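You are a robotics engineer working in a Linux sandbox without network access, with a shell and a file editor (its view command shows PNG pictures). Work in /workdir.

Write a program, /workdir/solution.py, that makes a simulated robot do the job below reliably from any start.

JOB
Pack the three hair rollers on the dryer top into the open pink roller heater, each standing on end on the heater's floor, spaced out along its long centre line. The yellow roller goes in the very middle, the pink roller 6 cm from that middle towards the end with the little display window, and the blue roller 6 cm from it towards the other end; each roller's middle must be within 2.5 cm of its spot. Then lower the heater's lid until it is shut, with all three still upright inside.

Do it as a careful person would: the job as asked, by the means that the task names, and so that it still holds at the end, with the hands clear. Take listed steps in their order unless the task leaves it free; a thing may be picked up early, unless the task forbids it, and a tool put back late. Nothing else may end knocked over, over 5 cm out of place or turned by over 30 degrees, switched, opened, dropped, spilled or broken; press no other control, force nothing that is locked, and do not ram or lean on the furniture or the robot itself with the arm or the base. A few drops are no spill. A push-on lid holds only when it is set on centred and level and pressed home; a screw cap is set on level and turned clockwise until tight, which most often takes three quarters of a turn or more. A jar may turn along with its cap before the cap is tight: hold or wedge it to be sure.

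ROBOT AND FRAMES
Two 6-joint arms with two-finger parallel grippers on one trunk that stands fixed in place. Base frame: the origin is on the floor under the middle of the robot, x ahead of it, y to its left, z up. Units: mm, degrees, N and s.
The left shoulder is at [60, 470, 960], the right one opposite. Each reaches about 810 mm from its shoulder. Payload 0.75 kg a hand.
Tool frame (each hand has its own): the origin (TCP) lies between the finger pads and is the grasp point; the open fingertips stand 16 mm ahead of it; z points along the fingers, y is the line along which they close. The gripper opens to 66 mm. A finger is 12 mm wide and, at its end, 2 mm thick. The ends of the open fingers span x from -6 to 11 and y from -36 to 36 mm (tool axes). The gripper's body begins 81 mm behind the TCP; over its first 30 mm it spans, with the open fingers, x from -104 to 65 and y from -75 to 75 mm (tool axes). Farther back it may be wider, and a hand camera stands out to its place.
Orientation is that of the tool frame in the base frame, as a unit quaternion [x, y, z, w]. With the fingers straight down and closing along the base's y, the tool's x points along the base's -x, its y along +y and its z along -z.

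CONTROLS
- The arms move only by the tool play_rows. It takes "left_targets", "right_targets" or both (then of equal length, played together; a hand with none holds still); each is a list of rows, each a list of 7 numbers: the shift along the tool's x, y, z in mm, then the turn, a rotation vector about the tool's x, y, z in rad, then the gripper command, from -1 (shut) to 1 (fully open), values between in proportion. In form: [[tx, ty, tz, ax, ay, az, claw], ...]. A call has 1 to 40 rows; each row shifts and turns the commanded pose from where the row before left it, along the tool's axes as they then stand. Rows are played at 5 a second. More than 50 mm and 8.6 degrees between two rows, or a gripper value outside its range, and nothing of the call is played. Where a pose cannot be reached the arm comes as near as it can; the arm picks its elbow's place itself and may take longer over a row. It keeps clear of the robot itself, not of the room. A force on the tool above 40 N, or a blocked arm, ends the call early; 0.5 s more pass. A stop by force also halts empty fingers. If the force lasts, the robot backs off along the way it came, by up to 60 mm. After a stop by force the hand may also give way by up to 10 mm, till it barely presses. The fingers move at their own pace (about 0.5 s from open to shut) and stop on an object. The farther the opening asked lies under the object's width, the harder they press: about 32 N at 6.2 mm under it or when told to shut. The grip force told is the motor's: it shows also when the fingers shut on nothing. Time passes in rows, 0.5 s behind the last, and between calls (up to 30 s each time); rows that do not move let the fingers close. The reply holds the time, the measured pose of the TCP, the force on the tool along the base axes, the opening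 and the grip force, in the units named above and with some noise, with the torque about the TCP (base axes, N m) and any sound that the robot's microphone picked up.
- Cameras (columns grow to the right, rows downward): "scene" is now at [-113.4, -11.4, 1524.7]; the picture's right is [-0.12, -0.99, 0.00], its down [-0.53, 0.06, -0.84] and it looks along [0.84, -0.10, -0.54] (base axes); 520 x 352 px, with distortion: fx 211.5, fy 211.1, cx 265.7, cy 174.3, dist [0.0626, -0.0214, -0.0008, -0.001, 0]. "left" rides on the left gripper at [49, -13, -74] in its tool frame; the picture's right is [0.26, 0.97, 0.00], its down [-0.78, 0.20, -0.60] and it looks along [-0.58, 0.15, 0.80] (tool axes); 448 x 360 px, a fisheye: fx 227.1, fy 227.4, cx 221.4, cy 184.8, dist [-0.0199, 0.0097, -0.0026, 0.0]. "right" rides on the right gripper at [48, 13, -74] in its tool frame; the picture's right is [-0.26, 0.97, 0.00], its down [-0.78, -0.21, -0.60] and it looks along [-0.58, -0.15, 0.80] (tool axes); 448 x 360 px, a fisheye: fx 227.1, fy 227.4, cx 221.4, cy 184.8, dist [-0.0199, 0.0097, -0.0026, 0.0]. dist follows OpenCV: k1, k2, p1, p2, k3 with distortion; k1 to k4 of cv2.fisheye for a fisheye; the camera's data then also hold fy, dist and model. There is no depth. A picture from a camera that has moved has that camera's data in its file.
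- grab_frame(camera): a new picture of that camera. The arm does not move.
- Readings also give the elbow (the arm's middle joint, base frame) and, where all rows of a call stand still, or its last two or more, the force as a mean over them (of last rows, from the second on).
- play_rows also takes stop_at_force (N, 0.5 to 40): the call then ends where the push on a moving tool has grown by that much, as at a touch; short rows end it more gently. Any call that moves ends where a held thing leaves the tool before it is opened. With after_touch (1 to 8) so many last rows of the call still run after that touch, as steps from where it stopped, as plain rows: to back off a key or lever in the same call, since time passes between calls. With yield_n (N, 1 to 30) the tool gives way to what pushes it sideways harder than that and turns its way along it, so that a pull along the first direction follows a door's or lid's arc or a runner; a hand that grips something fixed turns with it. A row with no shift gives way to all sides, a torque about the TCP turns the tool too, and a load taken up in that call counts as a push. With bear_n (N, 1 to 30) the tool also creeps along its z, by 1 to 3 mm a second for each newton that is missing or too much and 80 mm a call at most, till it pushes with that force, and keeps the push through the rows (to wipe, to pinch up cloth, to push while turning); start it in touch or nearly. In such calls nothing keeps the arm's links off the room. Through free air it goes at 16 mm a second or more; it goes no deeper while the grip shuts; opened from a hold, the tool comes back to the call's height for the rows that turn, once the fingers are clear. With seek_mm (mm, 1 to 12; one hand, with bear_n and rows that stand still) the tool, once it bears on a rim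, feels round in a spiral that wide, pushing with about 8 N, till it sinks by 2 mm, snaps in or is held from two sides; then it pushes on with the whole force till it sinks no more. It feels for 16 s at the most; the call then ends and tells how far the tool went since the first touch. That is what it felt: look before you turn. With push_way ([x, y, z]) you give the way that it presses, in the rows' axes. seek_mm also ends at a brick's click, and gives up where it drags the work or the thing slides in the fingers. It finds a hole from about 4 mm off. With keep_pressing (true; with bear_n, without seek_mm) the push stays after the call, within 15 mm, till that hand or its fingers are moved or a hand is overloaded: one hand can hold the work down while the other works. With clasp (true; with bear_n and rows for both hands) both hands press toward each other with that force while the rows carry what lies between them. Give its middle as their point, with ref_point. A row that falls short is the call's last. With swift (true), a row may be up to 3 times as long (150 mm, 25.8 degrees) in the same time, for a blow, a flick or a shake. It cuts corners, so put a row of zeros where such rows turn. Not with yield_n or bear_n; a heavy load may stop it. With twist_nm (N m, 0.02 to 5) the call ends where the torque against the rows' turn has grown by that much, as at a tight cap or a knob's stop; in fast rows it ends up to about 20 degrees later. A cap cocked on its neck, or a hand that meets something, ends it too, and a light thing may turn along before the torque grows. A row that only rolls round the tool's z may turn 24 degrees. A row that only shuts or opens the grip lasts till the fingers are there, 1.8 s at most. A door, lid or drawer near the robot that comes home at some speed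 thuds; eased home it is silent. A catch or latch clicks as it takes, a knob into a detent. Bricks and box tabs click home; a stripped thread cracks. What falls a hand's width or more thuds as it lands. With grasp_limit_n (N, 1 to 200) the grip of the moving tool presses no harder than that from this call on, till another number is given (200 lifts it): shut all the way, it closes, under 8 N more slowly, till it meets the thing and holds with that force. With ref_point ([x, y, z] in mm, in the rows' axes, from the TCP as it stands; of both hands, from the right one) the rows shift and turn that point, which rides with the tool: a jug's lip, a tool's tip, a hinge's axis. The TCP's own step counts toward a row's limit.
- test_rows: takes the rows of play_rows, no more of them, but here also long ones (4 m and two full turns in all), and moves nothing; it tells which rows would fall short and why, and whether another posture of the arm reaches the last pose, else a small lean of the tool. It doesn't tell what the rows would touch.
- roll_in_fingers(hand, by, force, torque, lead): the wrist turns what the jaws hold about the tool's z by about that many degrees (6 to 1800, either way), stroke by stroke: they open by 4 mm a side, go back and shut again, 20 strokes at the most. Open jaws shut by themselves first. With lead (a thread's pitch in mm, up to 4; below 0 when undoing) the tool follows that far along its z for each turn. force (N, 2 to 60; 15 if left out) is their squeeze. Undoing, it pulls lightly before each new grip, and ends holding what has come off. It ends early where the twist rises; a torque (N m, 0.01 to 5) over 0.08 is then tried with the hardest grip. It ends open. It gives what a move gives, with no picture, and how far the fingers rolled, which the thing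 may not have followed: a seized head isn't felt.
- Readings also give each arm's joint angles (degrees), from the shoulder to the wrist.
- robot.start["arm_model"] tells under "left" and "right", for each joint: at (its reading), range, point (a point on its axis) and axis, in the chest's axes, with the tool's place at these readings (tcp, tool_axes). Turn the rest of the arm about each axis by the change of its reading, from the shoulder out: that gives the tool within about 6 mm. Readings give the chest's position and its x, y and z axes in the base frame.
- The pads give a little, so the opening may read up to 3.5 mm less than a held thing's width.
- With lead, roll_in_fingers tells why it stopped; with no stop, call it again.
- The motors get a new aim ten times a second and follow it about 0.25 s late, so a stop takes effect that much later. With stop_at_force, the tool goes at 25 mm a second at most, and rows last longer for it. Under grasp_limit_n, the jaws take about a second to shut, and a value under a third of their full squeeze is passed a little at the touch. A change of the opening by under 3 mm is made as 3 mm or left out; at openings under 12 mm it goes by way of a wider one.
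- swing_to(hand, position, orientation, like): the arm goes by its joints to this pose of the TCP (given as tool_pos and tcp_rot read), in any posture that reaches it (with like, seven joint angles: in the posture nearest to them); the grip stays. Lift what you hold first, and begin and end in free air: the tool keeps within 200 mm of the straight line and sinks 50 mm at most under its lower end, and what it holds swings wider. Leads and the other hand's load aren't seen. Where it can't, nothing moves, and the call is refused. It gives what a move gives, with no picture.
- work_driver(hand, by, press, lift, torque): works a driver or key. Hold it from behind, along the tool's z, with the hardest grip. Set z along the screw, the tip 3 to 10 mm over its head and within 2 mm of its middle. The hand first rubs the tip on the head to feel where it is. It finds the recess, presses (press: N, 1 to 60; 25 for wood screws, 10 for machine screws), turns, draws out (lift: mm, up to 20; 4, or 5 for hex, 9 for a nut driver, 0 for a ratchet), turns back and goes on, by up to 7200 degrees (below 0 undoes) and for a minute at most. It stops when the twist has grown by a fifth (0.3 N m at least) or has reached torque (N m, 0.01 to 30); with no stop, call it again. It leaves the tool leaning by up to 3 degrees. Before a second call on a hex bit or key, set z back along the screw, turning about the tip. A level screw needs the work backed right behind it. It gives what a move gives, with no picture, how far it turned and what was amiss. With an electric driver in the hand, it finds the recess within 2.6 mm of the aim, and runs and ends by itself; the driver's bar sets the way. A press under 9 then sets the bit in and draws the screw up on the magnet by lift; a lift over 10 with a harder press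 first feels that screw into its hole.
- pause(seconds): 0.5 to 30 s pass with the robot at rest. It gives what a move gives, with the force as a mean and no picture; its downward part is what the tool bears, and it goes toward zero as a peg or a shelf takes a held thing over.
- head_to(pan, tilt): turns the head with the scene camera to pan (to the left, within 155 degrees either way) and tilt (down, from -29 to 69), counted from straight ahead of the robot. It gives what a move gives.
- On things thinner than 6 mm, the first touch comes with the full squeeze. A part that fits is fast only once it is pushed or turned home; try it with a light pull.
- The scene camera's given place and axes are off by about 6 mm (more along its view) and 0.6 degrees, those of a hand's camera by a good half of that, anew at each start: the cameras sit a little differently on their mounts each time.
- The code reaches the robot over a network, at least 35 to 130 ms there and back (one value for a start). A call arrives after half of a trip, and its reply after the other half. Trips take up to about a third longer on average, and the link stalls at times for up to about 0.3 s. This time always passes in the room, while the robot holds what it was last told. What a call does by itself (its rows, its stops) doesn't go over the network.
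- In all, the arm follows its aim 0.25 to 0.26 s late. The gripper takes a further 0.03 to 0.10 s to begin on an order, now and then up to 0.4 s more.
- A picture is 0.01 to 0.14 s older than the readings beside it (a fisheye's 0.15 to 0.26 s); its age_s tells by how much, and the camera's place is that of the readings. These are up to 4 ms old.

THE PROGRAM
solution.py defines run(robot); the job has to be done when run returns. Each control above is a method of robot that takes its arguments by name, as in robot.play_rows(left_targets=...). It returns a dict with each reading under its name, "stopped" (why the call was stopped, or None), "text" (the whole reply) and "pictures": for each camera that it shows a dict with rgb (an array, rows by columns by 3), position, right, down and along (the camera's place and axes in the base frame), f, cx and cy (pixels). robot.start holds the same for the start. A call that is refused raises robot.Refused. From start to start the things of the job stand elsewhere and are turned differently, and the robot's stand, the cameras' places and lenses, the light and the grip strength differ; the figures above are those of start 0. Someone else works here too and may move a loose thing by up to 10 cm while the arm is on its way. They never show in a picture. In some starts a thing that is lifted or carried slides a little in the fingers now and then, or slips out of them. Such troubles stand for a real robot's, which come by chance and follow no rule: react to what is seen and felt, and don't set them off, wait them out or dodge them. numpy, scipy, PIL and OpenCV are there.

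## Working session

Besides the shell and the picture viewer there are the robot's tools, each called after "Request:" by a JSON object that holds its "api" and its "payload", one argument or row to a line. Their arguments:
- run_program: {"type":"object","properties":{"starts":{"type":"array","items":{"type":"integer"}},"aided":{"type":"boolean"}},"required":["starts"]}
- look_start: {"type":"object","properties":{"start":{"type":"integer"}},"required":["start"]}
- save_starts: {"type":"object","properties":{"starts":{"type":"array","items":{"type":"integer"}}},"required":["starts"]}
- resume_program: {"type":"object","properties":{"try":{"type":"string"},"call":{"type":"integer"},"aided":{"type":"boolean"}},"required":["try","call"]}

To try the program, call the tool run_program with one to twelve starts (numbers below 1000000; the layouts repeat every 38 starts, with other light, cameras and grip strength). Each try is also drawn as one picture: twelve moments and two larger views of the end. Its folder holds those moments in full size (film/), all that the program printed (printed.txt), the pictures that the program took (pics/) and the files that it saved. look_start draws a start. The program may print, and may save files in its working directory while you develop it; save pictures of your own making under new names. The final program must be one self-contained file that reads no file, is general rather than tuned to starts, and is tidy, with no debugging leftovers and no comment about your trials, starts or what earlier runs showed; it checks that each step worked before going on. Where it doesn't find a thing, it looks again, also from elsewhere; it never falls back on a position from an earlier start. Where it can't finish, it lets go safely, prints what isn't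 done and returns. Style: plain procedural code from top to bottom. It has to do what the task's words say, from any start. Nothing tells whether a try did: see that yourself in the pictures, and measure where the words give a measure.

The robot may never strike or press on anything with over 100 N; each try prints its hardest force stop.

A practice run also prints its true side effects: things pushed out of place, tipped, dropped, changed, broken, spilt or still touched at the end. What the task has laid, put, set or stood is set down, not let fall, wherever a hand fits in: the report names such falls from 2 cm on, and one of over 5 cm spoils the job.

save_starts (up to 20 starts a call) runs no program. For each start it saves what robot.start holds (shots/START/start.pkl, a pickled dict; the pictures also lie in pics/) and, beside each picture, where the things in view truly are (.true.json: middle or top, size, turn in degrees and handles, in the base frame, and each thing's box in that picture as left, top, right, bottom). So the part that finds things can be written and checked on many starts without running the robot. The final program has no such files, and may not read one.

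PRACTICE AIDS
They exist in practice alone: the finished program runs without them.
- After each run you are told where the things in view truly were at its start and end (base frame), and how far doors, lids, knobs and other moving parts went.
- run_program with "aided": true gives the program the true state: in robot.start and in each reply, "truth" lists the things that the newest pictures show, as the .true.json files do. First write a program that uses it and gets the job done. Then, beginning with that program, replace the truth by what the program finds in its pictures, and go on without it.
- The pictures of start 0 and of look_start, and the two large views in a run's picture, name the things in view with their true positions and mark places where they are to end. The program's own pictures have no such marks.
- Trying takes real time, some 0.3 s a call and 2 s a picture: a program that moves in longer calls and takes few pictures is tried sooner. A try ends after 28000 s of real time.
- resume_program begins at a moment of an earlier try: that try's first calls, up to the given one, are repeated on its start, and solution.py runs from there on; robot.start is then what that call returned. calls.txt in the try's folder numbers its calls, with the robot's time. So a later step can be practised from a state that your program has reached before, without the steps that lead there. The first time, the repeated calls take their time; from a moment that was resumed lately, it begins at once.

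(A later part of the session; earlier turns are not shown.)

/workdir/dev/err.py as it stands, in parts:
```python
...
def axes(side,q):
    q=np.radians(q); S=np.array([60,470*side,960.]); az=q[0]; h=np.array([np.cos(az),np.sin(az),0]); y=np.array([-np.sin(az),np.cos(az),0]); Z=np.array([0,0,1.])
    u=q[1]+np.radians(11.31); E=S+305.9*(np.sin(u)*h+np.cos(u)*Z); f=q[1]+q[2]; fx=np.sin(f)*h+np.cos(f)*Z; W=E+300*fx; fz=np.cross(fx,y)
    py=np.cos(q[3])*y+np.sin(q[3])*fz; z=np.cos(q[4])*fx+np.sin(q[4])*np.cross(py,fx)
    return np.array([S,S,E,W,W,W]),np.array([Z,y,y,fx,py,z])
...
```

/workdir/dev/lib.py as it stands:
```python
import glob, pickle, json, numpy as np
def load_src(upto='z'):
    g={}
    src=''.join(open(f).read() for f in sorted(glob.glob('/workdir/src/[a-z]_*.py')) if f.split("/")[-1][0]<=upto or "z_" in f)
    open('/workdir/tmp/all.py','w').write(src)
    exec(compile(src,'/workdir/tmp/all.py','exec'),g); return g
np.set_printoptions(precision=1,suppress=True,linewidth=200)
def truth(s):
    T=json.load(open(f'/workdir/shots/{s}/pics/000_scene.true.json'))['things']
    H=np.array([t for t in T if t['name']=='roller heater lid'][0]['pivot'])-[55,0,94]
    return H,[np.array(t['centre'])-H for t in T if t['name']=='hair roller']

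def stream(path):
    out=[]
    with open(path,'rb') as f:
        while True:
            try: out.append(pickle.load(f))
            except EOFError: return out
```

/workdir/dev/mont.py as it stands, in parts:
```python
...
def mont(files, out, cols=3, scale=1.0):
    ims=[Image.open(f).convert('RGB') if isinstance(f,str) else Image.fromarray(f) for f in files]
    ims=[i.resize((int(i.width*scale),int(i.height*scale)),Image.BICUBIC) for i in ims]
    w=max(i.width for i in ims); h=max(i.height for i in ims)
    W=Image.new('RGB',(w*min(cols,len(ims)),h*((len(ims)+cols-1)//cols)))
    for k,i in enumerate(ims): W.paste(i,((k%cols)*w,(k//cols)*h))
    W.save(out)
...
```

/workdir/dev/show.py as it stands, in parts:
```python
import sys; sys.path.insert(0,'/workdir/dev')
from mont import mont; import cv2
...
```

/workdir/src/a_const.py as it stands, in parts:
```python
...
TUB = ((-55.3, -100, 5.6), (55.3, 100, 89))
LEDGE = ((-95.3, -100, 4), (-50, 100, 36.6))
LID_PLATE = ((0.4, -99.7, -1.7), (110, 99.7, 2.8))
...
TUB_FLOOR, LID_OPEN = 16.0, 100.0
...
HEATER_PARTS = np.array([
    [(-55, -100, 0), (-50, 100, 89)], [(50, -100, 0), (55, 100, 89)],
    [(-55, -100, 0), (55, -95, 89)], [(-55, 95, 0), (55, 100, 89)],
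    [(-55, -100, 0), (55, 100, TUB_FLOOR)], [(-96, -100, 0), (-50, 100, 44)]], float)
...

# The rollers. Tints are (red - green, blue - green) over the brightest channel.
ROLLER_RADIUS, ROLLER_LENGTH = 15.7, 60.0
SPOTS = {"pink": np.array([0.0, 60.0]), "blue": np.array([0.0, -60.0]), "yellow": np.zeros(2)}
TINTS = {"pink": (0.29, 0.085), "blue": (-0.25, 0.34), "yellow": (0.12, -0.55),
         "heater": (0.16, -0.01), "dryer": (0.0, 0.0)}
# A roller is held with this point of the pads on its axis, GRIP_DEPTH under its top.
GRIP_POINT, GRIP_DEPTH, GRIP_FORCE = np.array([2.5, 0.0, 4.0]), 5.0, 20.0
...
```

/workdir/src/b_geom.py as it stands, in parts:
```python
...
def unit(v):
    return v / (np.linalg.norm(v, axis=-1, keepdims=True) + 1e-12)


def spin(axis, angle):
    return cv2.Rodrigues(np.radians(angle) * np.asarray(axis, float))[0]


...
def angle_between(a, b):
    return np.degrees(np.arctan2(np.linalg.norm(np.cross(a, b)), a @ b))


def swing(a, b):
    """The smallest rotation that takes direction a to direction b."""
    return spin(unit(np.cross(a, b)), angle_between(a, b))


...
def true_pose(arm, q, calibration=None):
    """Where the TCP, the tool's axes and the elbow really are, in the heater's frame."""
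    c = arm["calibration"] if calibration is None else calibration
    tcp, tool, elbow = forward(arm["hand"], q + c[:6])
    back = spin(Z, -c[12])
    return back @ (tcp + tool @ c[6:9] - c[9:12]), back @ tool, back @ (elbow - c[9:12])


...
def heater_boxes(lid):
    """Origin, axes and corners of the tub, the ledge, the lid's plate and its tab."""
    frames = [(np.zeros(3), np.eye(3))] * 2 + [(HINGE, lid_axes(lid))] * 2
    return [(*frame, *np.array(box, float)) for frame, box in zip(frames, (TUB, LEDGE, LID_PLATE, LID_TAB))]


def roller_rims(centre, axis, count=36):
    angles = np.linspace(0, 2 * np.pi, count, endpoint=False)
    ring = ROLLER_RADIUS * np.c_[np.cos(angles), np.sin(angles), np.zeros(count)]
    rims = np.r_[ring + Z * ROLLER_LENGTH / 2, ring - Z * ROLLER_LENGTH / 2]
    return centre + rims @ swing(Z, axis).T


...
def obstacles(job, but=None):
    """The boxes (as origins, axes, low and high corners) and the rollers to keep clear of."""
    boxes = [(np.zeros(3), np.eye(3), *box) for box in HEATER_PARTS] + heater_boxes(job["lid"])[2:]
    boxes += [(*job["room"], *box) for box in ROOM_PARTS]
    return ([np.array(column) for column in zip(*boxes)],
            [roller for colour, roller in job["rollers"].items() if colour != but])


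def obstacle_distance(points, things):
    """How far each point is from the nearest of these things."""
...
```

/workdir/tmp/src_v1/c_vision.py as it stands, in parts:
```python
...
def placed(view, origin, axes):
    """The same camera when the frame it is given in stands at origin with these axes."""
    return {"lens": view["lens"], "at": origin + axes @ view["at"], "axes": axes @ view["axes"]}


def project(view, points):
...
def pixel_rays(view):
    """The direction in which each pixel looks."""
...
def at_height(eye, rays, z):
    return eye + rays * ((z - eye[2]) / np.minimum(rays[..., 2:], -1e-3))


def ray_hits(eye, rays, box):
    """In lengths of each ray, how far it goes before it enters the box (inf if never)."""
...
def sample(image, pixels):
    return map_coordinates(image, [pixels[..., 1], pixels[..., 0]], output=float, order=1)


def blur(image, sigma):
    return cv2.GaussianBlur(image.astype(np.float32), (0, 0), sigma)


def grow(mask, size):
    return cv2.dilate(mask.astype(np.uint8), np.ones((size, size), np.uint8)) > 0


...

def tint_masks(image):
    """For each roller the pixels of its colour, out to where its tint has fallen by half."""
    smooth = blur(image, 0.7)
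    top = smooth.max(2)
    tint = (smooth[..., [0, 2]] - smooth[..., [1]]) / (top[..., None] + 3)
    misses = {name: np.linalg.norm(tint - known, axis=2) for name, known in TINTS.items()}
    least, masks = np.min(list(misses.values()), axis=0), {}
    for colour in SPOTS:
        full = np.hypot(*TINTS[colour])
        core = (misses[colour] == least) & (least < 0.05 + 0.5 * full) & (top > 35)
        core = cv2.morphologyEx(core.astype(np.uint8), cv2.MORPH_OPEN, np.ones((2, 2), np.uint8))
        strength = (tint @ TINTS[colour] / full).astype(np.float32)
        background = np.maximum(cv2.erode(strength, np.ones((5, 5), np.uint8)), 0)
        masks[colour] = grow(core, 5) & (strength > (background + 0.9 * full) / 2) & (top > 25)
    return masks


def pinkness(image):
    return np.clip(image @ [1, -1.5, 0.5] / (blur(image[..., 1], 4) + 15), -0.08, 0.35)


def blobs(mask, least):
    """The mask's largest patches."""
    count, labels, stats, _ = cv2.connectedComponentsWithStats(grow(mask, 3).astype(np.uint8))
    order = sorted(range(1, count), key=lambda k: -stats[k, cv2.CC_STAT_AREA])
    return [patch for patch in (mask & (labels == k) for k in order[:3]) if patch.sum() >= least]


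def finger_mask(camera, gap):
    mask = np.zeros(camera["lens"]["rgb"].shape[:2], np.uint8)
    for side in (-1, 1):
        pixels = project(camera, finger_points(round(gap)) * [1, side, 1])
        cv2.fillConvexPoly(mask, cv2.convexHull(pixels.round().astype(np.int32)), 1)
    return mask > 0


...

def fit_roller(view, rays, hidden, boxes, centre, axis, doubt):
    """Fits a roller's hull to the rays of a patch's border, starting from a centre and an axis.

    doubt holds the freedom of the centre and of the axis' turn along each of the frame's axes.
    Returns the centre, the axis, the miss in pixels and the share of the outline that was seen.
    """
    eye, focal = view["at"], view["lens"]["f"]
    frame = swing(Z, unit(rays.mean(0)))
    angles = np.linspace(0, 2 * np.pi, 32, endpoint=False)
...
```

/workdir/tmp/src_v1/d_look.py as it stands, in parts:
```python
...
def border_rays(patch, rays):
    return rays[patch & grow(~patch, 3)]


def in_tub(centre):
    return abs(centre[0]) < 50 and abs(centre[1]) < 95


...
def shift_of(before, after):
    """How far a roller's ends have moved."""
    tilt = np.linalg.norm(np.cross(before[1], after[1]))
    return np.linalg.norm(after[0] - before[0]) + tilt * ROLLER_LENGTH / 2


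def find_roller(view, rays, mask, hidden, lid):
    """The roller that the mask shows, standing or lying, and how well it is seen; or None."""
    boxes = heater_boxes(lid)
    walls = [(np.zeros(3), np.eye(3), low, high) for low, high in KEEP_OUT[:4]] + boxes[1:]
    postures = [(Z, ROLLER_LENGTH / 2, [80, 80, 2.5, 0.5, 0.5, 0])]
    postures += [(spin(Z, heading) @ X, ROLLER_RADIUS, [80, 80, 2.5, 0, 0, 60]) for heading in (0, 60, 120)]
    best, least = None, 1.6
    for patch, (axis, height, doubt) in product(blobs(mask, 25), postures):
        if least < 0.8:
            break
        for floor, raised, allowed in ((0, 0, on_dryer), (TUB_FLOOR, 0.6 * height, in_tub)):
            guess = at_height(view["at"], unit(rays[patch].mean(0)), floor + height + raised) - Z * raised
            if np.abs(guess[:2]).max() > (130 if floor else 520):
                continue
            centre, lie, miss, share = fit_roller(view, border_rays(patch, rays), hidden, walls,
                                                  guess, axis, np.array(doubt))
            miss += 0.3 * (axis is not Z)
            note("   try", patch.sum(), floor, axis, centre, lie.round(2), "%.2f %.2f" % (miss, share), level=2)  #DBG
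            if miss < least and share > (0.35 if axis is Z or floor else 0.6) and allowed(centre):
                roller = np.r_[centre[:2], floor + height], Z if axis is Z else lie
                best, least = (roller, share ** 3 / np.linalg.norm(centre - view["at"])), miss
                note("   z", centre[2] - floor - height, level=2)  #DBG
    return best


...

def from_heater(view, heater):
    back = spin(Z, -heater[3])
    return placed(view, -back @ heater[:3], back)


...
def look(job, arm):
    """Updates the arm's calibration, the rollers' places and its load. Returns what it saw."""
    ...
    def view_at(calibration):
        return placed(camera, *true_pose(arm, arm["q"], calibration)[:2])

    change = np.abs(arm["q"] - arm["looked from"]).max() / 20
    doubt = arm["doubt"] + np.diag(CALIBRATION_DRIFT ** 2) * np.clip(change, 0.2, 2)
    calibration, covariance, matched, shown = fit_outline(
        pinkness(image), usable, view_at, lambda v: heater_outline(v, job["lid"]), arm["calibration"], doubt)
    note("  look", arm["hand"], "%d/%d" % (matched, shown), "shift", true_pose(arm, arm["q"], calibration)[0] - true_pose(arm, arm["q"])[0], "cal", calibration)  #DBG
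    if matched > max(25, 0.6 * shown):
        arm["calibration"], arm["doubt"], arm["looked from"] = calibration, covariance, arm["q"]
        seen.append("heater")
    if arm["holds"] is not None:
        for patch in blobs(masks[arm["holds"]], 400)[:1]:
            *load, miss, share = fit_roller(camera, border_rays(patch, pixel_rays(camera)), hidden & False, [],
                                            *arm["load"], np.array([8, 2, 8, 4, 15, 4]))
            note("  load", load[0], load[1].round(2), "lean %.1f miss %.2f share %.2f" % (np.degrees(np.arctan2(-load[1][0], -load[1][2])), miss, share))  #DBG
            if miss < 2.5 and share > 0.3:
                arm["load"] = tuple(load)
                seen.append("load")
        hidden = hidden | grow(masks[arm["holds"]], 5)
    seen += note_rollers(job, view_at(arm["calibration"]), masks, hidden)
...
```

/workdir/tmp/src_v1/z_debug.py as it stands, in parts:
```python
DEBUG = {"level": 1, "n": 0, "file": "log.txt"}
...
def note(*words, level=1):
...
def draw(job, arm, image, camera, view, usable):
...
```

View /workdir/tmp/m.png

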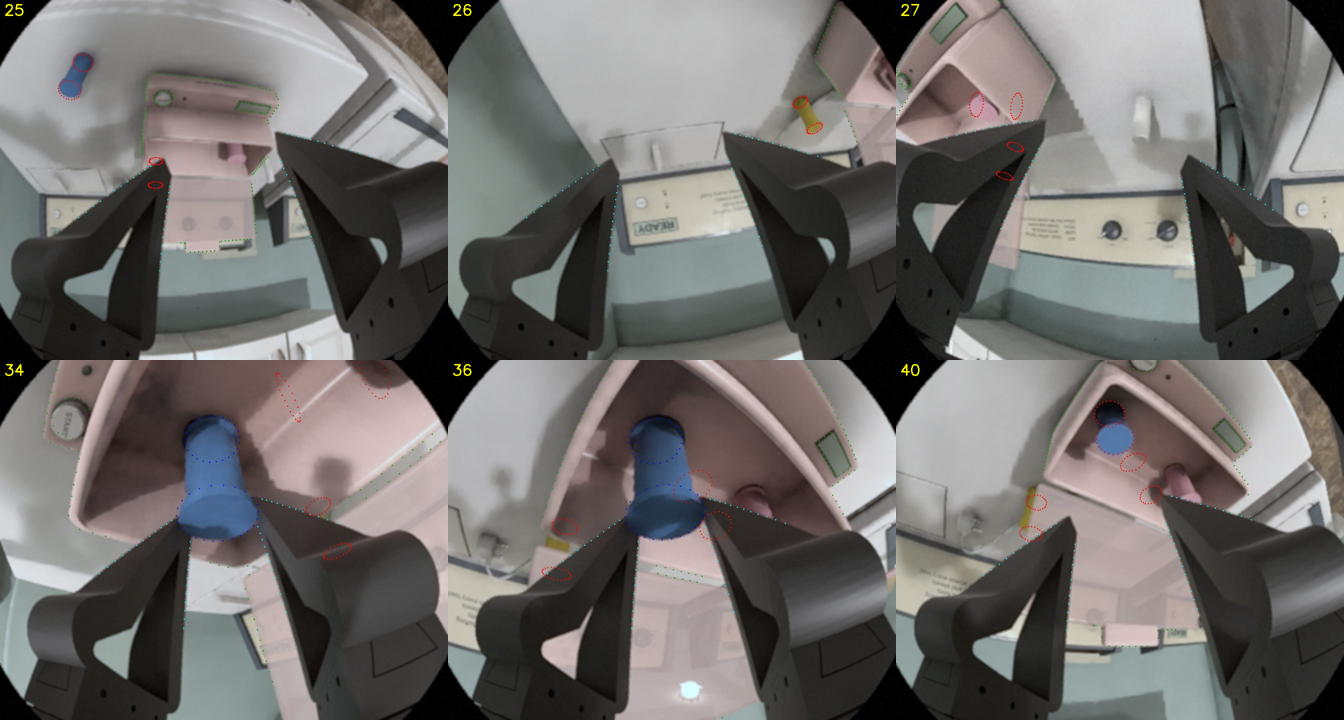

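```bash
cd /workdir && python3 - <<'E'
def sub(path, old, new):
    s=open(path).read(); assert s.count(old)==1,(path,old[:60],s.count(old)); open(path,'w').write(s.replace(old,new))
c='src/c_vision.py'
s=open(c).read(); i=s.index("def fit_roller")
s=s[:i]+'''def fit_roller(view, rays, hidden, screens, centre, axis, doubt):
    """Fits a roller's hull to the rays of a patch's border, starting from a centre and an axis.

    doubt holds the freedom of the centre and of the axis' turn along each of the frame's axes. Where
    the hull is hidden or behind one of the screens, the patch only has to stay inside it. Returns
    the roller, the miss in pixels, the share of the outline that was seen and the centre's doubt.
    """
    eye, focal, doubt = view["at"], view["lens"]["f"], np.array(doubt, float)
    frame = swing(Z, unit(rays.mean(0)))
    angles = np.linspace(0, 2 * np.pi, 32, endpoint=False)
    ways = np.array([np.cos(angles), np.sin(angles)])

    def extents(directions):
        local = directions @ frame
        return focal * local[:, :2] / np.maximum(local[:, 2:], 1e-3) @ ways

    def roller(change):
        return centre + change[:3] * doubt[:3], spin(change[3:] * doubt[3:], 1) @ axis

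    def misses(change):
        beyond = extents(roller_rims(*roller(change)) - eye).max(0) - measured
        return np.where(seen, beyond, np.minimum(beyond, 0))

    measured, change = extents(rays).max(0) + 0.3, np.zeros(6)
    for spread in (3.0, 1.0, 0.7):
        rims = roller_rims(*roller(change))
        corners = rims[extents(rims - eye).argmax(0)]
        seen = sample(1.0 - hidden, project(view, corners)) > 0.9
        for box in screens:
            seen &= ray_hits(eye, corners - eye, box) > 1
        fit = least_squares(lambda c: np.r_[np.arcsinh(misses(c) / spread), c], change, method="lm", max_nfev=150)
        change = fit.x
    miss = np.sqrt((misses(change) @ misses(change) + change @ change) / max(seen.sum(), 1))
    vague = np.sqrt(np.diag(np.linalg.inv(fit.jac.T @ fit.jac))[:3] @ doubt[:3] ** 2)
    return roller(change), miss, seen.mean(), vague
'''
open(c,'w').write(s)

d='src/d_look.py'
s=open(d).read()
i=s.index("def find_roller"); j=s.index("def from_heater")
s=s[:i]+'''def screens(job, shade=True):
    """The boxes that can hide a roller: the heater's walls, ledge and lid, and the tub's dark depth."""
    boxes = [(low - 2, high + 2) for low, high in HEATER_PARTS[[0, 1, 2, 3, 5]]] + [TUB_SHADE] * shade
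    return [(np.zeros(3), np.eye(3), *np.array(box)) for box in boxes] + heater_boxes(job["lid"])[2:]


def find_roller(job, view, rays, mask, hidden):
    """The roller that the mask shows and the doubt about its place, or None. Standing is likelier."""
    postures = [(Z, ROLLER_LENGTH / 2, [80, 80, 2.5, 0.5, 0.5, 0])]
    postures += [(spin(Z, heading) @ X, ROLLER_RADIUS, [80, 80, 2.5, 0, 0, 60]) for heading in (0, 60, 120)]
    best, least, walls = None, 1.8, (obstacles(job)[0], [])
    for patch, (axis, height, doubt) in product(blobs(mask, 25), postures):
        standing = axis is Z
        for floor, raised, allowed in ((0, 0, on_dryer), (TUB_FLOOR, 0.6 * height, in_tub)):
            guess = at_height(view["at"], unit(rays[patch].mean(0)), floor + height + raised) - Z * raised
            if least < 0.9 or np.abs(guess[:2]).max() > (130 if floor else 520):
                continue
            (centre, lie), miss, share, vague = fit_roller(view, border_rays(patch, rays), hidden,
                                                           screens(job, standing), guess, axis, doubt)
            miss = miss if standing else 1.5 * miss + 0.3
            fits = allowed(centre) and (not floor or obstacle_distance(roller_rims(centre, lie), walls).min() > -7)
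            note("   try", patch.sum(), floor, axis, centre, lie.round(2), "%.2f %.2f %.1f" % (miss, share, vague), fits, level=2)  #DBG
            if miss < least and share > (0.3 if standing else 0.6) and fits:
                best = (centre, Z if standing else lie), 2 * vague + 0.01 * np.linalg.norm(centre - view["at"]) / share
                least = miss
    return best


def note_rollers(job, view, masks, hidden):
    """Updates the places of the loose rollers that a picture shows, and returns their colours."""
    rays, seen = pixel_rays(view), []
    near = np.abs(at_height(view["at"], rays, ROLLER_LENGTH)[..., :2]).max(2) < 480
    for colour in set(SPOTS) - {arm["holds"] for arm in job["arms"].values()}:
        found = find_roller(job, view, rays, masks[colour] & near, hidden)
        if found is not None:
            (roller, vague), known = found, job["rollers"].get(colour)
            if known is None or vague < 1.3 * job["vague"][colour] or shift_of(known, roller) > 12 + 1.5 * vague:
                job["rollers"][colour], job["vague"][colour] = roller, vague
            seen.append(colour)
            note("  saw", colour, roller[0], "" if roller[1] is Z else "LYING %s" % roller[1].round(2), "+-%.1f" % vague, "" if job["rollers"][colour] is roller else "(kept)")  #DBG
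    return seen


def note_load(job, arm, view, mask, hidden):
    """Follows the held roller if it has slid or swung in the fingers. Returns whether it was seen."""
    tcp, tool, _ = true_pose(arm, arm["q"])
    before = tcp + tool @ arm["load"][0], tool @ arm["load"][1]
    freedoms = [([2, 2, 10, 1.5, 1.5, 1.5], 2.0)]
    if not (in_tub(before[0]) and before[0][2] < TUB[1][2] + 15):
        freedoms.append(([10, 10, 10, 25, 25, 25], 1.0))
    for patch, (doubt, allowed) in product(blobs(mask, 400)[:1], freedoms):
        roller, miss, share, _ = fit_roller(view, border_rays(patch, pixel_rays(view)), hidden, screens(job), *before, doubt)
        note("  load", "z %.0f" % before[0][2], "moved", roller[0] - before[0], "tilt %.1f miss %.2f share %.2f" % (angle_between(roller[1], before[1]), miss, share))  #DBG
        if miss < allowed and share > 0.25:
            if shift_of(before, roller) > 3:
                arm["load"] = tool.T @ (roller[0] - tcp), tool.T @ roller[1]
                note("  LOAD CHANGED")  #DBG
            return True
    return False


'''+s[j:]
i=s.index('    if arm["holds"] is not None:\n        for patch in blobs'); 
s=s[:i]+'''    view = view_at(arm["calibration"])
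    if arm["holds"] is not None:
        seen += ["load"] * note_load(job, arm, view, masks[arm["holds"]], hidden)
        hidden = hidden | grow(masks[arm["holds"]], 5)
    seen += note_rollers(job, view, masks, hidden)
    draw(job, arm, image, camera, view, usable)  #DBG
    return seen
'''
open(d,'w').write(s)
sub('src/a_const.py','LEDGE = (','TUB_SHADE = ((-50, -95, 0), (50, 95, 55))\nLEDGE = (')
E
cat > dev/t13.py <<'E'
# replay recorded looks: loads and rollers
import sys,time; sys.path.insert(0,'dev')
from lib import *; g=load_src('e'); globals().update(g)
DEBUG.update(file=None,dir='tmp/',level=int(sys.argv[1]))
run=sys.argv[2]; only=[int(a) for a in sys.argv[3:]]
class Fake:
    def grab_frame(s,camera): return {'pictures':{camera:s.p}}
rb=Fake(); load=None
job={'robot':rb,'arms':{},'rollers':{},'vague':{},'lid':100.,'room':(np.zeros(3),np.eye(3)),'strange':False}
for n,arm,rollers,camera,lid in stream(f'runs/{run}/looks.pkl'):
    if only and n not in only: continue
    rb.p=camera['lens']; job['arms']={arm['hand']:arm}; job['lid']=lid
    if arm['holds'] is None: load=None
    else:
        job['rollers'].pop(arm['holds'],None)
        if load is not None: arm['load']=load
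    DEBUG['n']=n-1; print('--',n,arm['holds'])
    look(job,arm); load=arm['load']
E
for r in 008_start14 008_start1; do python3 dev/t13.py 1 $r | grep -vE "look|dbg" | tr '\n' ' ' | sed 's/-- /\n/g; s/  */ /g' | cut -c1-230; done
```

```text
1 None saw pink [-92. 162.4 31.6] +-6.2 
2 None saw pink [-91.7 161.8 31. ] +-5.3 saw blue [ -57.7 -148. 28.5] +-9.2 
3 None saw pink [-94.3 154.4 37.9] +-15.8 (kept) saw blue [ -59.2 -145.5 31.4] +-6.7 saw yellow [ 92.3 -122.6 32.4] +-9.4 
4 None saw pink [-92.4 160.5 32.7] +-6.7 saw blue [ -59. -146.9 30.6] +-5.5 
5 None saw pink [-36.7 152.6 30.9] +-4.1 
6 None saw pink [-37.7 153.4 32.7] +-3.5 
7 None saw pink [-37.3 153.5 31.8] +-2.3 
8 pink load z 31 moved [-0.6 1.3 1.5] tilt 1.9 miss 0.95 share 0.62 LOAD CHANGED 
9 pink load z 73 moved [-0.2 0. -0.2] tilt 0.5 miss 0.52 share 0.66 
10 pink load z 135 moved [-1. 0. 0.] tilt 0.8 miss 4.26 share 0.59 load z 135 moved [-5.7 -1.1 2.2] tilt 8.4 miss 4.14 share 0.59 
11 pink load z 136 moved [-1.1 0. 0.1] tilt 1.0 miss 2.13 share 0.59 load z 136 moved [-1.7 -0.1 0.3] tilt 2.0 miss 2.10 share 0.59 
12 pink load z 70 moved [-4.9 -0.9 2.3] tilt 1.2 miss 1.53 share 0.12 
13 pink load z 143 moved [-0.2 0.1 -0.3] tilt 0.1 miss 1.90 share 0.59 
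14 pink load z 69 moved [-2. -0.5 0.6] tilt 1.4 miss 0.79 share 0.16 
15 pink load z 136 moved [-0.8 0. -0.1] tilt 0.7 miss 2.16 share 0.59 load z 136 moved [-3.3 -0.6 1. ] tilt 4.9 miss 2.12 share 0.59 
16 pink load z 71 moved [-3.1 -0.7 1.2] tilt 1.3 miss 1.19 share 0.16 
17 pink load z 54 moved [-2.1 -0.5 0.9] tilt 1.3 miss 0.90 share 0.16 
18 pink load z 52 moved [-2.1 -0.2 1.1] tilt 0.2 miss 5.16 share 0.16 
19 None saw pink [-12.1 57.5 55.4] +-5.9 
20 None 
21 None saw pink [-5.6 58.9 49.4] +-13.7 (kept) 
22 None saw blue [ -59.6 -146.1 32.1] +-3.6 saw yellow [ 94.9 -122.6 30.6] +-6.9 
23 None saw blue [ -59.3 -145.9 31. ] +-2.6 saw yellow [ 94.1 -122.9 30.8] +-8.7 
24 blue load z 30 moved [-0.3 -0.3 1.8] tilt 1.7 miss 0.44 share 0.62 
25 blue load z 71 moved [-0.5 -0.3 1.9] tilt 1.4 miss 0.46 share 0.59 
26 blue load z 135 moved [-2.9 0.6 4.3] tilt 3.5 miss 2.13 share 0.59 load z 135 moved [-12.6 3.3 9.2] tilt 18.3 miss 1.01 share 0.56 
27 blue load z 130 moved [-3.5 1.2 6.3] tilt 3.0 miss 3.52 share 0.59 load z 130 moved [-14.6 4.5 11.1] tilt 20.3 miss 1.64 share 0.56 
28 blue load z 65 moved [-2.8 0.5 3.5] tilt 0.6 miss 0.80 share 0.16 
29 blue load z 51 moved [-3.6 0.7 3.5] tilt 1.4 miss 1.14 share 0.16 
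30 blue load z 46 moved [-3.7 0.8 3.6] tilt 1.2 miss 1.10 share 0.16 
31 None saw blue [ 0.2 -52. 48.3] +-5.3 
32 None saw blue [ 3. -53. 46.6] +-9.3 (kept) saw yellow [ 95.8 -123. 29.1] +-19.2 (kept) 
33 None saw blue [ 3. -56.7 49.8] +-11.9 (kept) saw yellow [ 93.8 -123.9 34. ] +-3.6 
34 None saw yellow [ 94.5 -122.5 32. ] +-2.4 
35 yellow load z 30 moved [-0.2 -0.2 1.5] tilt 1.2 miss 0.67 share 0.59 
36 yellow load z 73 moved [-1.9 -1.5 3.4] tilt 1.8 miss 1.85 share 0.56 LOAD CHANGED saw blue [ 2.4 -50.4 46.4] +-9.4 (kept) 
37 yellow load z 138 moved [ 1.1 0.4 -1.9] tilt 1.3 miss 0.83 share 0.59 saw blue [ 1.6 -53.2 49.2] +-6.2 
38 yellow load z 133 moved [ 0.5 -0.2 -1. ] tilt 1.4 miss 1.44 share 0.59 saw pink [-38.3 -57.8 47. ] +-10.8 saw blue [ 0.6 -51.2 49.1] +-8.0 
39 yellow load z 139 moved [ 1.3 0.7 -2.1] tilt 1.4 miss 0.76 share 0.59 LOAD CHANGED saw blue [ 1.9 -53.1 48.9] +-6.3 
40 yellow load z 72 moved [-1.2 -2. 0.4] tilt 1.7 miss 1.16 share 0.09 saw blue [ 1.5 -52.5 47.8] +-3.3 
41 yellow load z 56 moved [-1.2 -1.9 0.5] tilt 1.4 miss 1.09 share 0.09 saw blue [ 2. -51.6 47.1] +-2.8 
42 yellow load z 48 moved [-1.1 -2. 0.4] tilt 1.7 miss 1.14 share 0.09 saw blue [ 2.5 -52.3 46.6] +-2.8 
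43 None saw blue [ 0.9 -53.4 48.1] +-4.8 (kept) saw yellow [ 3.7 -2.2 47.2] +-5.7 
44 None saw blue [ -0.7 -54.1 50.8] +-8.5 (kept) saw yellow [ 2.4 -3. 49.4] +-8.1 (kept) 

1 None saw pink [-116.6 194.5 29.3] +-9.3 saw blue [-108.5 -201.2 29.7] +-20.5 
2 None saw blue [-109.3 -199.9 28. ] +-16.5 
3 None saw yellow [157.7 -75. 28.1] +-13.9 saw pink [-117.2 194.6 32.4] +-11.7 saw blue [-108.5 -196.2 26.6] +-6.3 
4 None saw pink [-119.7 188.8 38.4] +-8.2 saw blue [-108.8 -199.2 27.2] +-5.7 
5 None saw pink [-119. 194.2 32.5] +-3.5 
6 None saw pink [-118.5 194.7 32. ] +-2.4 
7 pink load z 30 moved [0.8 0.2 0.5] tilt 0.4 miss 1.06 share 0.59 
8 pink load z 74 moved [0.8 0.2 0.4] tilt 0.6 miss 0.76 share 0.59 
9 pink load z 131 moved [-0.2 -0.5 0.9] tilt 0.9 miss 1.63 share 0.59 
10 pink load z 70 moved [-3. -0.5 1.3] tilt 1.4 miss 1.21 share 0.12 
11 pink load z 134 moved [-0.7 -0.4 0.8] tilt 1.3 miss 1.03 share 0.59 
12 pink load z 67 moved [-4.7 -0.9 2.2] tilt 1.1 miss 1.63 share 0.12 
13 pink load z 128 moved [-0.9 -0.4 0.8] tilt 1.4 miss 2.21 share 0.59 load z 128 moved [2. 0. 1.2] tilt 11.7 miss 1.64 share 0.59 
14 pink load z 75 moved [-3.5 -0.5 1.3] tilt 1.5 miss 1.31 share 0.12 
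15 pink load z 138 moved [-1.5 -0.6 1.4] tilt 2.3 miss 1.44 share 0.59 LOAD CHANGED 
16 pink load z 74 moved [-3.8 -2.8 0.8] tilt 1.6 miss 2.28 share 0.12 
17 pink load z 53 moved [-2.7 -1.9 1.4] tilt 1.1 miss 1.62 share 0.09 
18 pink load z 53 moved [-2.1 -2. 1.8] tilt 1.0 miss 1.70 share 0.09 
19 None 
20 None 
21 None saw yellow [154.5 -77.6 27.9] +-7.1 
22 None saw yellow [154.1 -75.2 28.2] +-6.5 
23 None saw blue [-108.9 -200.2 26.9] +-5.7 
24 None saw yellow [152.4 -77. 29.6] +-20.1 (kept) saw blue [-108.5 -197.3 28.1] +-6.2 
25 None saw blue [-107.7 -198.6 26.9] +-7.4 
26 None saw yellow [156.5 -74.3 28.2] +-10.2 (kept) 
27 None 
28 None saw yellow [158.1 -75.8 27.7] +-11.0 (kept) saw blue [-109.2 -196.9 29.3] +-3.7 
29 None saw yellow [168.7 -71.5 25.5] +-10.3 (kept) saw blue [-109.4 -197.3 30. ] +-2.5 
30 blue load z 28 moved [-1.6 -0.6 2.7] tilt 2.7 miss 0.95 share 0.66 LOAD CHANGED saw yellow [153.8 -75.7 28.2] +-27.5 (kept) 
31 blue load z 75 moved [-1.1 -0.2 0.7] tilt 0.9 miss 0.86 share 0.66 saw yellow [152.1 -77. 29.3] +-22.4 (kept) 
32 blue load z 133 moved [-0.8 2.8 -9.5] tilt 2.1 miss 0.97 share 0.66 LOAD CHANGED 
33 blue load z 123 moved [-0.6 0.6 0.6] tilt 1.6 miss 0.70 share 0.62 
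34 blue load z 68 moved [-0.5 1.6 1.1] tilt 0.9 miss 0.98 share 0.19 saw pink [-20.3 -44.4 45.9] +-9.6 
35 blue load z 136 moved [ 0.2 0.3 -1. ] tilt 1.6 miss 0.46 share 0.62 
36 blue load z 72 moved [-0.4 -1.1 -0.2] tilt 0.5 miss 0.54 share 0.19 
37 blue load z 56 moved [-0.2 -0.7 -0.5] tilt 0.3 miss 0.39 share 0.16 
38 blue load z 56 moved [-0.2 -0.7 -0.4] tilt 0.2 miss 0.41 share 0.16 
39 None saw blue [ -6.2 -60.1 47.8] +-6.0 
40 None saw yellow [153.9 -77.1 28.9] +-13.3 (kept) saw blue [ -6.1 -59.2 47.1] +-8.8 (kept) 
```

```bash
cd /workdir && cat > dev/masks.py <<'E'
# masks.py cols scale run:n,n ... : tint masks outlined
import sys; sys.path.insert(0,'/workdir/dev')
from lib import *; from mont import mont; g=load_src('e'); globals().update(g)
cols,scale=int(sys.argv[1]),float(sys.argv[2]); ims=[]
for a in sys.argv[3:]:
    run,ns=a.split(':'); L={l[0]:l for l in stream(f'runs/{run}/looks.pkl')}
    for n in ns.split(','):
        _,arm,rollers,camera,lid=L[int(n)]; image=camera['lens']['rgb']/arm['white']; M=tint_masks(image)
        im=cv2.resize((255*np.clip(image/255,0,1)**.7).astype(np.uint8),None,fx=2,fy=2,interpolation=cv2.INTER_CUBIC)
        for c,col in (('pink',(0,255,0)),('blue',(255,255,0)),('yellow',(0,0,255))):
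            cs,_=cv2.findContours(cv2.resize(M[c].astype(np.uint8),None,fx=2,fy=2,interpolation=0),cv2.RETR_LIST,cv2.CHAIN_APPROX_NONE); cv2.drawContours(im,cs,-1,col,1)
        im=im[0:440,130:770].copy(); cv2.putText(im,n,(8,30),0,1,(255,255,0),2); ims.append(im)
mont(ims,'/workdir/tmp/m.png',cols,scale)
E
python3 dev/masks.py 3 0.7 008_start14:10,12,19,26,27,38 008_start1:13,19,34
```

```text
(no output)
```

View /workdir/tmp/m.png

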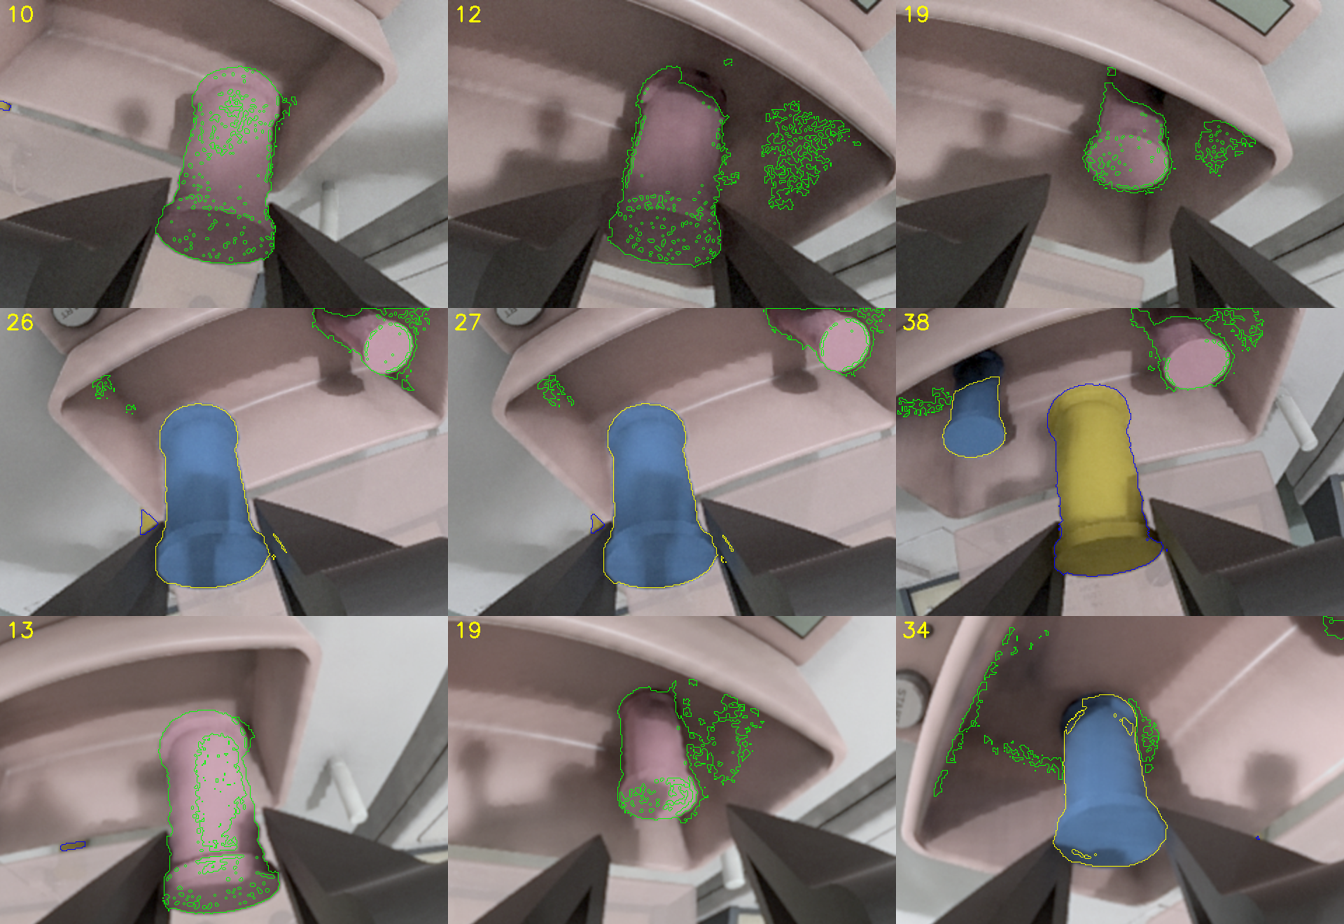

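```bash
cd /workdir && cat > dev/t14.py <<'E'
import sys; sys.path.insert(0,'/workdir/dev')
from lib import *; g=load_src('e'); globals().update(g)
np.set_printoptions(precision=3)
def sil(view,r,shape):
    m=np.zeros(shape,np.uint8); cv2.fillConvexPoly(m,cv2.convexHull(project(view,roller_rims(*r)).round().astype(np.int32)),1); return m>0
for run in sys.argv[1:]:
  acc={}
  for n,arm,rollers,camera,lid in stream(f'runs/{run}/looks.pkl'):
    if arm['holds'] is None: continue
    image=camera['lens']['rgb']/arm['white']; sm=blur(image,1.2); top=sm.max(2); tint=(sm[...,[0,2]]-sm[...,[1]])/(top[...,None]+3)
    view=placed(camera,*true_pose(arm,arm['q'])[:2]); rays=pixel_rays(view)
    s=sil(camera,arm['load'],top.shape); f=grow(finger_mask(camera,arm['gap']),9)
    inner=~grow(~s,21)&~f
    tub=np.isfinite(ray_hits(view['at'],rays,(np.zeros(3),np.eye(3),np.array([-45,-90,20]),np.array([45,90,85]))))&~grow(s,41)&~f&(camera['lens']['rgb'].max(2)>12)
    for c,r in rollers.items(): tub&=~grow(sil(view,r,top.shape),21)
    if arm['holds']!='pink': tub&=~grow(sil(view,(np.array([0,58,46.]),Z),top.shape),41)
    for k,m in ((arm['holds'],inner),('tub',tub)): acc.setdefault((arm['hand'],k),[]).append(np.c_[top[m],tint[m]])
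  for k,v in acc.items():
    v=np.concatenate(v); out=[]
    for lo,hi in ((15,40),(40,80),(80,130),(130,300)):
        w=v[(v[:,0]>=lo)&(v[:,0]<hi)]
        out.append('%.2f,%.3f s%.3f,%.3f'%(*np.median(w[:,1:],0),*(np.percentile(w[:,1:],84,0)-np.percentile(w[:,1:],16,0))/2) if len(w)>100 else '-')
    print(run,k,' | '.join(out))
E
python3 dev/t14.py 008_start14 008_start1 008_start7
```

```text
008_start14 ('left', 'pink') 0.35,0.032 s0.035,0.023 | 0.29,0.053 s0.013,0.014 | 0.28,0.073 s0.008,0.007 | 0.26,0.083 s0.009,0.005
008_start14 ('left', 'tub') 0.26,-0.053 s0.028,0.022 | 0.22,-0.050 s0.024,0.010 | 0.18,-0.028 s0.031,0.010 | 0.13,-0.018 s0.022,0.007
008_start14 ('right', 'blue') -0.20,0.341 s0.029,0.027 | -0.23,0.332 s0.018,0.012 | -0.23,0.338 s0.006,0.009 | -0.24,0.351 s0.003,0.003
008_start14 ('right', 'tub') 0.22,-0.040 s0.037,0.080 | 0.21,-0.025 s0.037,0.016 | 0.17,-0.012 s0.048,0.014 | 0.14,-0.003 s0.015,0.006
008_start14 ('right', 'yellow') 0.16,-0.578 s0.035,0.036 | 0.12,-0.572 s0.021,0.016 | 0.11,-0.562 s0.021,0.015 | 0.10,-0.561 s0.007,0.009
008_start1 ('right', 'pink') 0.36,0.030 s0.033,0.020 | 0.29,0.052 s0.026,0.011 | 0.28,0.075 s0.011,0.011 | 0.26,0.090 s0.014,0.003
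008_start1 ('right', 'tub') 0.23,-0.047 s0.039,0.026 | 0.23,-0.050 s0.028,0.012 | 0.18,-0.033 s0.043,0.012 | 0.13,-0.018 s0.021,0.008
008_start1 ('right', 'blue') -0.11,0.300 s0.041,0.021 | -0.22,0.308 s0.024,0.011 | -0.23,0.332 s0.010,0.007 | -0.24,0.339 s0.004,0.004
008_start7 ('left', 'pink') 0.37,0.042 s0.029,0.019 | 0.28,0.062 s0.011,0.012 | 0.28,0.083 s0.007,0.006 | 0.27,0.086 s0.006,0.003
008_start7 ('left', 'tub') 0.28,-0.037 s0.033,0.020 | 0.24,-0.045 s0.024,0.007 | 0.17,-0.020 s0.019,0.006 | 0.13,-0.014 s0.010,0.004
008_start7 ('right', 'blue') -0.24,0.343 s0.015,0.031 | -0.25,0.335 s0.019,0.012 | -0.24,0.340 s0.008,0.011 | -0.24,0.350 s0.003,0.003
008_start7 ('right', 'tub') 0.20,0.024 s0.044,0.048 | 0.20,-0.022 s0.061,0.012 | 0.16,-0.011 s0.044,0.012 | 0.13,0.003 s0.017,0.005
008_start7 ('right', 'yellow') 0.16,-0.598 s0.018,0.020 | 0.12,-0.570 s0.014,0.013 | 0.12,-0.555 s0.010,0.014 | 0.12,-0.546 s0.011,0.019
```

```bash
cd /workdir && python3 - <<'E'
def sub(path, old, new):
    s=open(path).read(); assert s.count(old)==1,(path,old[:60],s.count(old)); open(path,'w').write(s.replace(old,new))
c='src/c_vision.py'
s=open(c).read(); i=s.index("def tint_masks"); j=s.index("def pinkness")
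s=s[:i]+'''def tint_masks(image):
    """For each roller the pixels of its colour, out to where its tint has fallen by half."""
    smooth, masks = blur(image, 0.9), {}
    top = smooth.max(2)
    tint = (smooth[..., [0, 2]] - smooth[..., [1]]) / (top[..., None] + 3)
    for colour, (typical, spread, weights) in TINTS.items():
        strength = tint @ weights
        core = (np.linalg.norm(tint - typical, axis=2) < spread) & (strength > 0.62) & (top > 30)
        core = cv2.morphologyEx(core.astype(np.uint8), cv2.MORPH_OPEN, np.ones((3, 3), np.uint8))
        masks[colour] = grow(core, 5) & (strength > 0.52) & (top > 22)
    return masks


'''+s[j:]
open(c,'w').write(s)
sub('src/a_const.py','''TINTS = {"pink": (0.29, 0.085), "blue": (-0.25, 0.34), "yellow": (0.12, -0.55),
         "heater": (0.16, -0.01), "dryer": (0.0, 0.0)}
''','''TINTS = {"pink": ((0.28, 0.08), 0.14, (2.2, 5.6)), "blue": ((-0.24, 0.34), 0.2, (-1.3, 2.0)),
         "yellow": ((0.12, -0.56), 0.25, (-0.3, -1.85))}
''')
sub('src/a_const.py','''# The rollers. Tints are (red - green, blue - green) over the brightest channel.
''','''# The rollers. A tint is (red - green, blue - green) over the brightest channel; each roller's has
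# a spread, and weights that give 1 on the roller and about 0 on the dryer and the heater.
''')
E
for r in 008_start14 008_start1; do python3 dev/t13.py 1 $r | grep -vE "look|dbg" | tr '\n' ' ' | sed 's/-- /\n/g; s/  */ /g; s/moved//g; s/ saw / /g' | grep -E "load|pink" | cut -c1-170; done; cat dev/t3.py
```

```text
1 None pink [-92.7 162.5 32.6] +-6.2 
2 None pink [-92.2 161.4 31.8] +-5.2 blue [ -56.9 -149.5 26.9] +-9.6 
3 None pink [-94.2 155. 36.9] +-15.7 (kept) blue [ -57.9 -145.1 29.4] +-6.8 yellow [ 95.1 -121.7 30.3] +-9.5 
4 None pink [-93.3 158.8 34.1] +-6.6 blue [ -58.5 -147.2 29.6] +-5.5 
5 None pink [-36.1 152.4 30.1] +-4.2 
6 None pink [-37.5 153.1 32.2] +-3.5 
7 None pink [-37.4 153.5 31.6] +-2.3 
8 pink load z 31  [-0.6 1.3 1.3] tilt 2.0 miss 0.93 share 0.62 LOAD CHANGED 
9 pink load z 73  [-0.4 0.2 -0. ] tilt 0.9 miss 0.74 share 0.66 
10 pink load z 135  [-1.1 -0.3 0.1] tilt 1.1 miss 0.74 share 0.59 
11 pink load z 136  [-0.5 -0. -0.5] tilt 0.4 miss 0.54 share 0.59 
12 pink load z 70  [-1.6 -0.6 0.5] tilt 0.7 miss 0.64 share 0.16 
13 pink load z 142  [ 0. -0. -0.7] tilt 0.8 miss 0.52 share 0.59 
14 pink load z 69  [-1.2 -0.1 0.2] tilt 1.0 miss 0.53 share 0.16 
15 pink load z 136  [-1.3 -0.3 0.1] tilt 1.5 miss 0.85 share 0.59 
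16 pink load z 71  [-2. -0.6 0.6] tilt 0.4 miss 0.67 share 0.16 
17 pink load z 53  [-2.5 -0.8 1. ] tilt 0.7 miss 0.70 share 0.19 
18 pink load z 52  [-1.3 -0.3 0.5] tilt 1.1 miss 0.60 share 0.19 
19 None pink [-8.6 58.1 50.9] +-5.4 
20 None pink [-6.2 59.2 51.1] +-9.9 (kept) 
21 None pink [-5.5 61.9 50. ] +-13.7 (kept) 
24 blue load z 30  [-0.7 -0.6 2. ] tilt 2.6 miss 0.71 share 0.59 LOAD CHANGED 
25 blue load z 73  [-0.4 -0.3 0.2] tilt 0.8 miss 0.48 share 0.59 
26 blue load z 137  [-2.7 0.9 2.6] tilt 2.8 miss 1.88 share 0.59 LOAD CHANGED 
27 blue load z 134  [-0.7 0. -0.1] tilt 1.5 miss 1.30 share 0.59 
28 blue load z 69  [-1.8 0.1 0.1] tilt 0.6 miss 0.68 share 0.16 
29 blue load z 56  [-2.3 0.2 0.1] tilt 0.8 miss 0.91 share 0.16 
30 blue load z 50  [-2.5 0.3 0.2] tilt 0.9 miss 0.91 share 0.16 
31 None pink [-11.2 53.7 53.6] +-6.3 blue [ 0.5 -52.1 48. ] +-5.4 
32 None pink [-6.5 57.8 52.2] +-10.2 (kept) blue [ 4. -53.2 45.3] +-9.4 (kept) 
35 yellow load z 30  [-0.5 -0.5 2. ] tilt 1.9 miss 1.13 share 0.56 LOAD CHANGED 
36 yellow load z 75  [-0.9 -0.9 0.4] tilt 1.2 miss 1.19 share 0.56 blue [ 1.9 -49.1 45.9] +-9.3 (kept) 
37 yellow load z 136  [-0.4 0. -0.2] tilt 0.5 miss 1.08 share 0.59 blue [ 1.9 -53.3 48.7] +-6.4 
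38 yellow load z 131  [-0.4 0.3 -0.1] tilt 1.3 miss 1.29 share 0.59 pink [-11.4 56. 55.5] +-7.6 blue [ 2.3 -52.2 47.4] +-8.0 
39 yellow load z 138  [-0.4 0.1 -0.1] tilt 0.5 miss 1.16 share 0.59 blue [ 2.3 -53.1 48. ] +-6.4 
40 yellow load z 72  [-1.9 -2.5 0. ] tilt 1.5 miss 1.55 share 0.09 blue [ 1.7 -52.4 47.5] +-3.3 
41 yellow load z 56  [-2.3 -2.6 0.4] tilt 1.6 miss 1.67 share 0.09 blue [ 2.1 -51.6 46.9] +-2.8 
42 yellow load z 48  [-1.8 -2.6 0.1] tilt 1.5 miss 1.51 share 0.09 blue [ 2.9 -52.2 46.4] +-2.8 
1 None pink [-117.1 194.6 30.2] +-9.3 blue [-107.6 -201.7 29.6] +-20.6 
3 None yellow [157.4 -74.8 27.8] +-14.4 pink [-117.3 196.2 32.2] +-12.0 blue [-108.1 -196.1 25.4] +-6.3 
4 None pink [-119.5 190.6 36.6] +-8.1 blue [-108.5 -199.7 26.5] +-5.7 
5 None pink [-118.6 194.9 31.6] +-3.5 
6 None pink [-118.5 194.9 31.7] +-2.4 
7 pink load z 30  [0.6 0.3 0. ] tilt 1.2 miss 0.90 share 0.59 
8 pink load z 74  [ 0.7 0.4 -0.1] tilt 1.2 miss 0.48 share 0.62 
9 pink load z 131  [ 0.2 -0.3 0.1] tilt 0.9 miss 0.55 share 0.59 
10 pink load z 70  [-1.6 -0.2 0.5] tilt 0.6 miss 0.54 share 0.12 
11 pink load z 134  [-0.5 -0.4 -0.1] tilt 1.4 miss 0.61 share 0.59 
12 pink load z 67  [-1.4 -0.4 0.6] tilt 0.2 miss 0.47 share 0.12 
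13 pink load z 128  [-0.6 -0.3 -0.1] tilt 1.5 miss 0.77 share 0.59 
14 pink load z 75  [-1.8 -0.4 0.7] tilt 1.0 miss 0.60 share 0.12 
15 pink load z 138  [-1.3 -0.6 1. ] tilt 1.6 miss 0.92 share 0.59 
16 pink load z 72  [-3.1 -2. 1.1] tilt 1.5 miss 1.18 share 0.12 
17 pink load z 51  [-1.5 -1.4 1.1] tilt 0.8 miss 0.73 share 0.12 
18 pink load z 51  [-1.5 -1.3 1.2] tilt 0.5 miss 0.66 share 0.12 
19 None pink [ 6.5 55.5 51.8] +-5.6 
20 None pink [ 8.1 56.2 53.5] +-8.8 (kept) 
24 None yellow [153.4 -76.6 29.3] +-20.2 (kept) pink [15.3 62.8 47.5] +-20.2 (kept) blue [-108. -197.3 27. ] +-6.2 
25 None pink [14.3 61.2 47.9] +-18.5 (kept) blue [-107. -199.2 25.7] +-7.5 
30 blue load z 28  [-1. -0.7 2.3] tilt 2.0 miss 1.20 share 0.66 LOAD CHANGED yellow [149.6 -76.1 28.6] +-26.0 (kept) 
31 blue load z 75  [-1.7 -0.2 1. ] tilt 2.2 miss 0.97 share 0.66 LOAD CHANGED yellow [152.5 -76.7 29.2] +-25.8 (kept) 
32 blue load z 134  [-0.5 2.5 -9.7] tilt 2.0 miss 1.23 share 0.62 LOAD CHANGED 
33 blue load z 123  [-0.6 0.7 0.8] tilt 1.5 miss 0.91 share 0.62 
34 blue load z 69  [-0.6 1.7 1.3] tilt 0.6 miss 1.08 share 0.16 
35 blue load z 137  [-0.1 0.2 -0.7] tilt 1.5 miss 0.49 share 0.62 
36 blue load z 72  [-1.2 -1.6 0.4] tilt 0.6 miss 0.68 share 0.19 
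37 blue load z 57  [-0.2 -0.8 -0.3] tilt 0.4 miss 0.45 share 0.16 
38 blue load z 57  [-0.2 -0.7 -0.4] tilt 0.3 miss 0.36 share 0.16 
import sys,time; sys.path.insert(0,'dev')
from lib import *; g=load_src('e'); globals().update(g)
DEBUG.update(file=None,dir='tmp/',level=0)
for s in range(38):
    d=pickle.load(open(f'shots/{s}/start.pkl','rb')); H,Rs=truth(s); t0=time.time()
    job={'arms':{},'rollers':{},'lid':100.}
    heater=look_over_scene(job,d['pictures']['scene'])
    out=[]
    for c,(p,a) in job['rollers'].items():
        k=min(Rs,key=lambda r:np.linalg.norm(r-p)) ; out.append(f"{c} {(p-k)[:2]}{'' if a is Z else ' LYING'}")
    M=pickle.load(open('tmp/mount.pkl','rb')); mm=[]
    for h in SHOULDERS:
        arm=new_arm(d,h,heater); measure_mount(arm,d['pictures'][h]); mm.append((arm['mount']-M[s,h][:3]) if arm['mount known'] else None)
    print(s,len(Rs),out,*mm,'%.1f'%(time.time()-t0))
```

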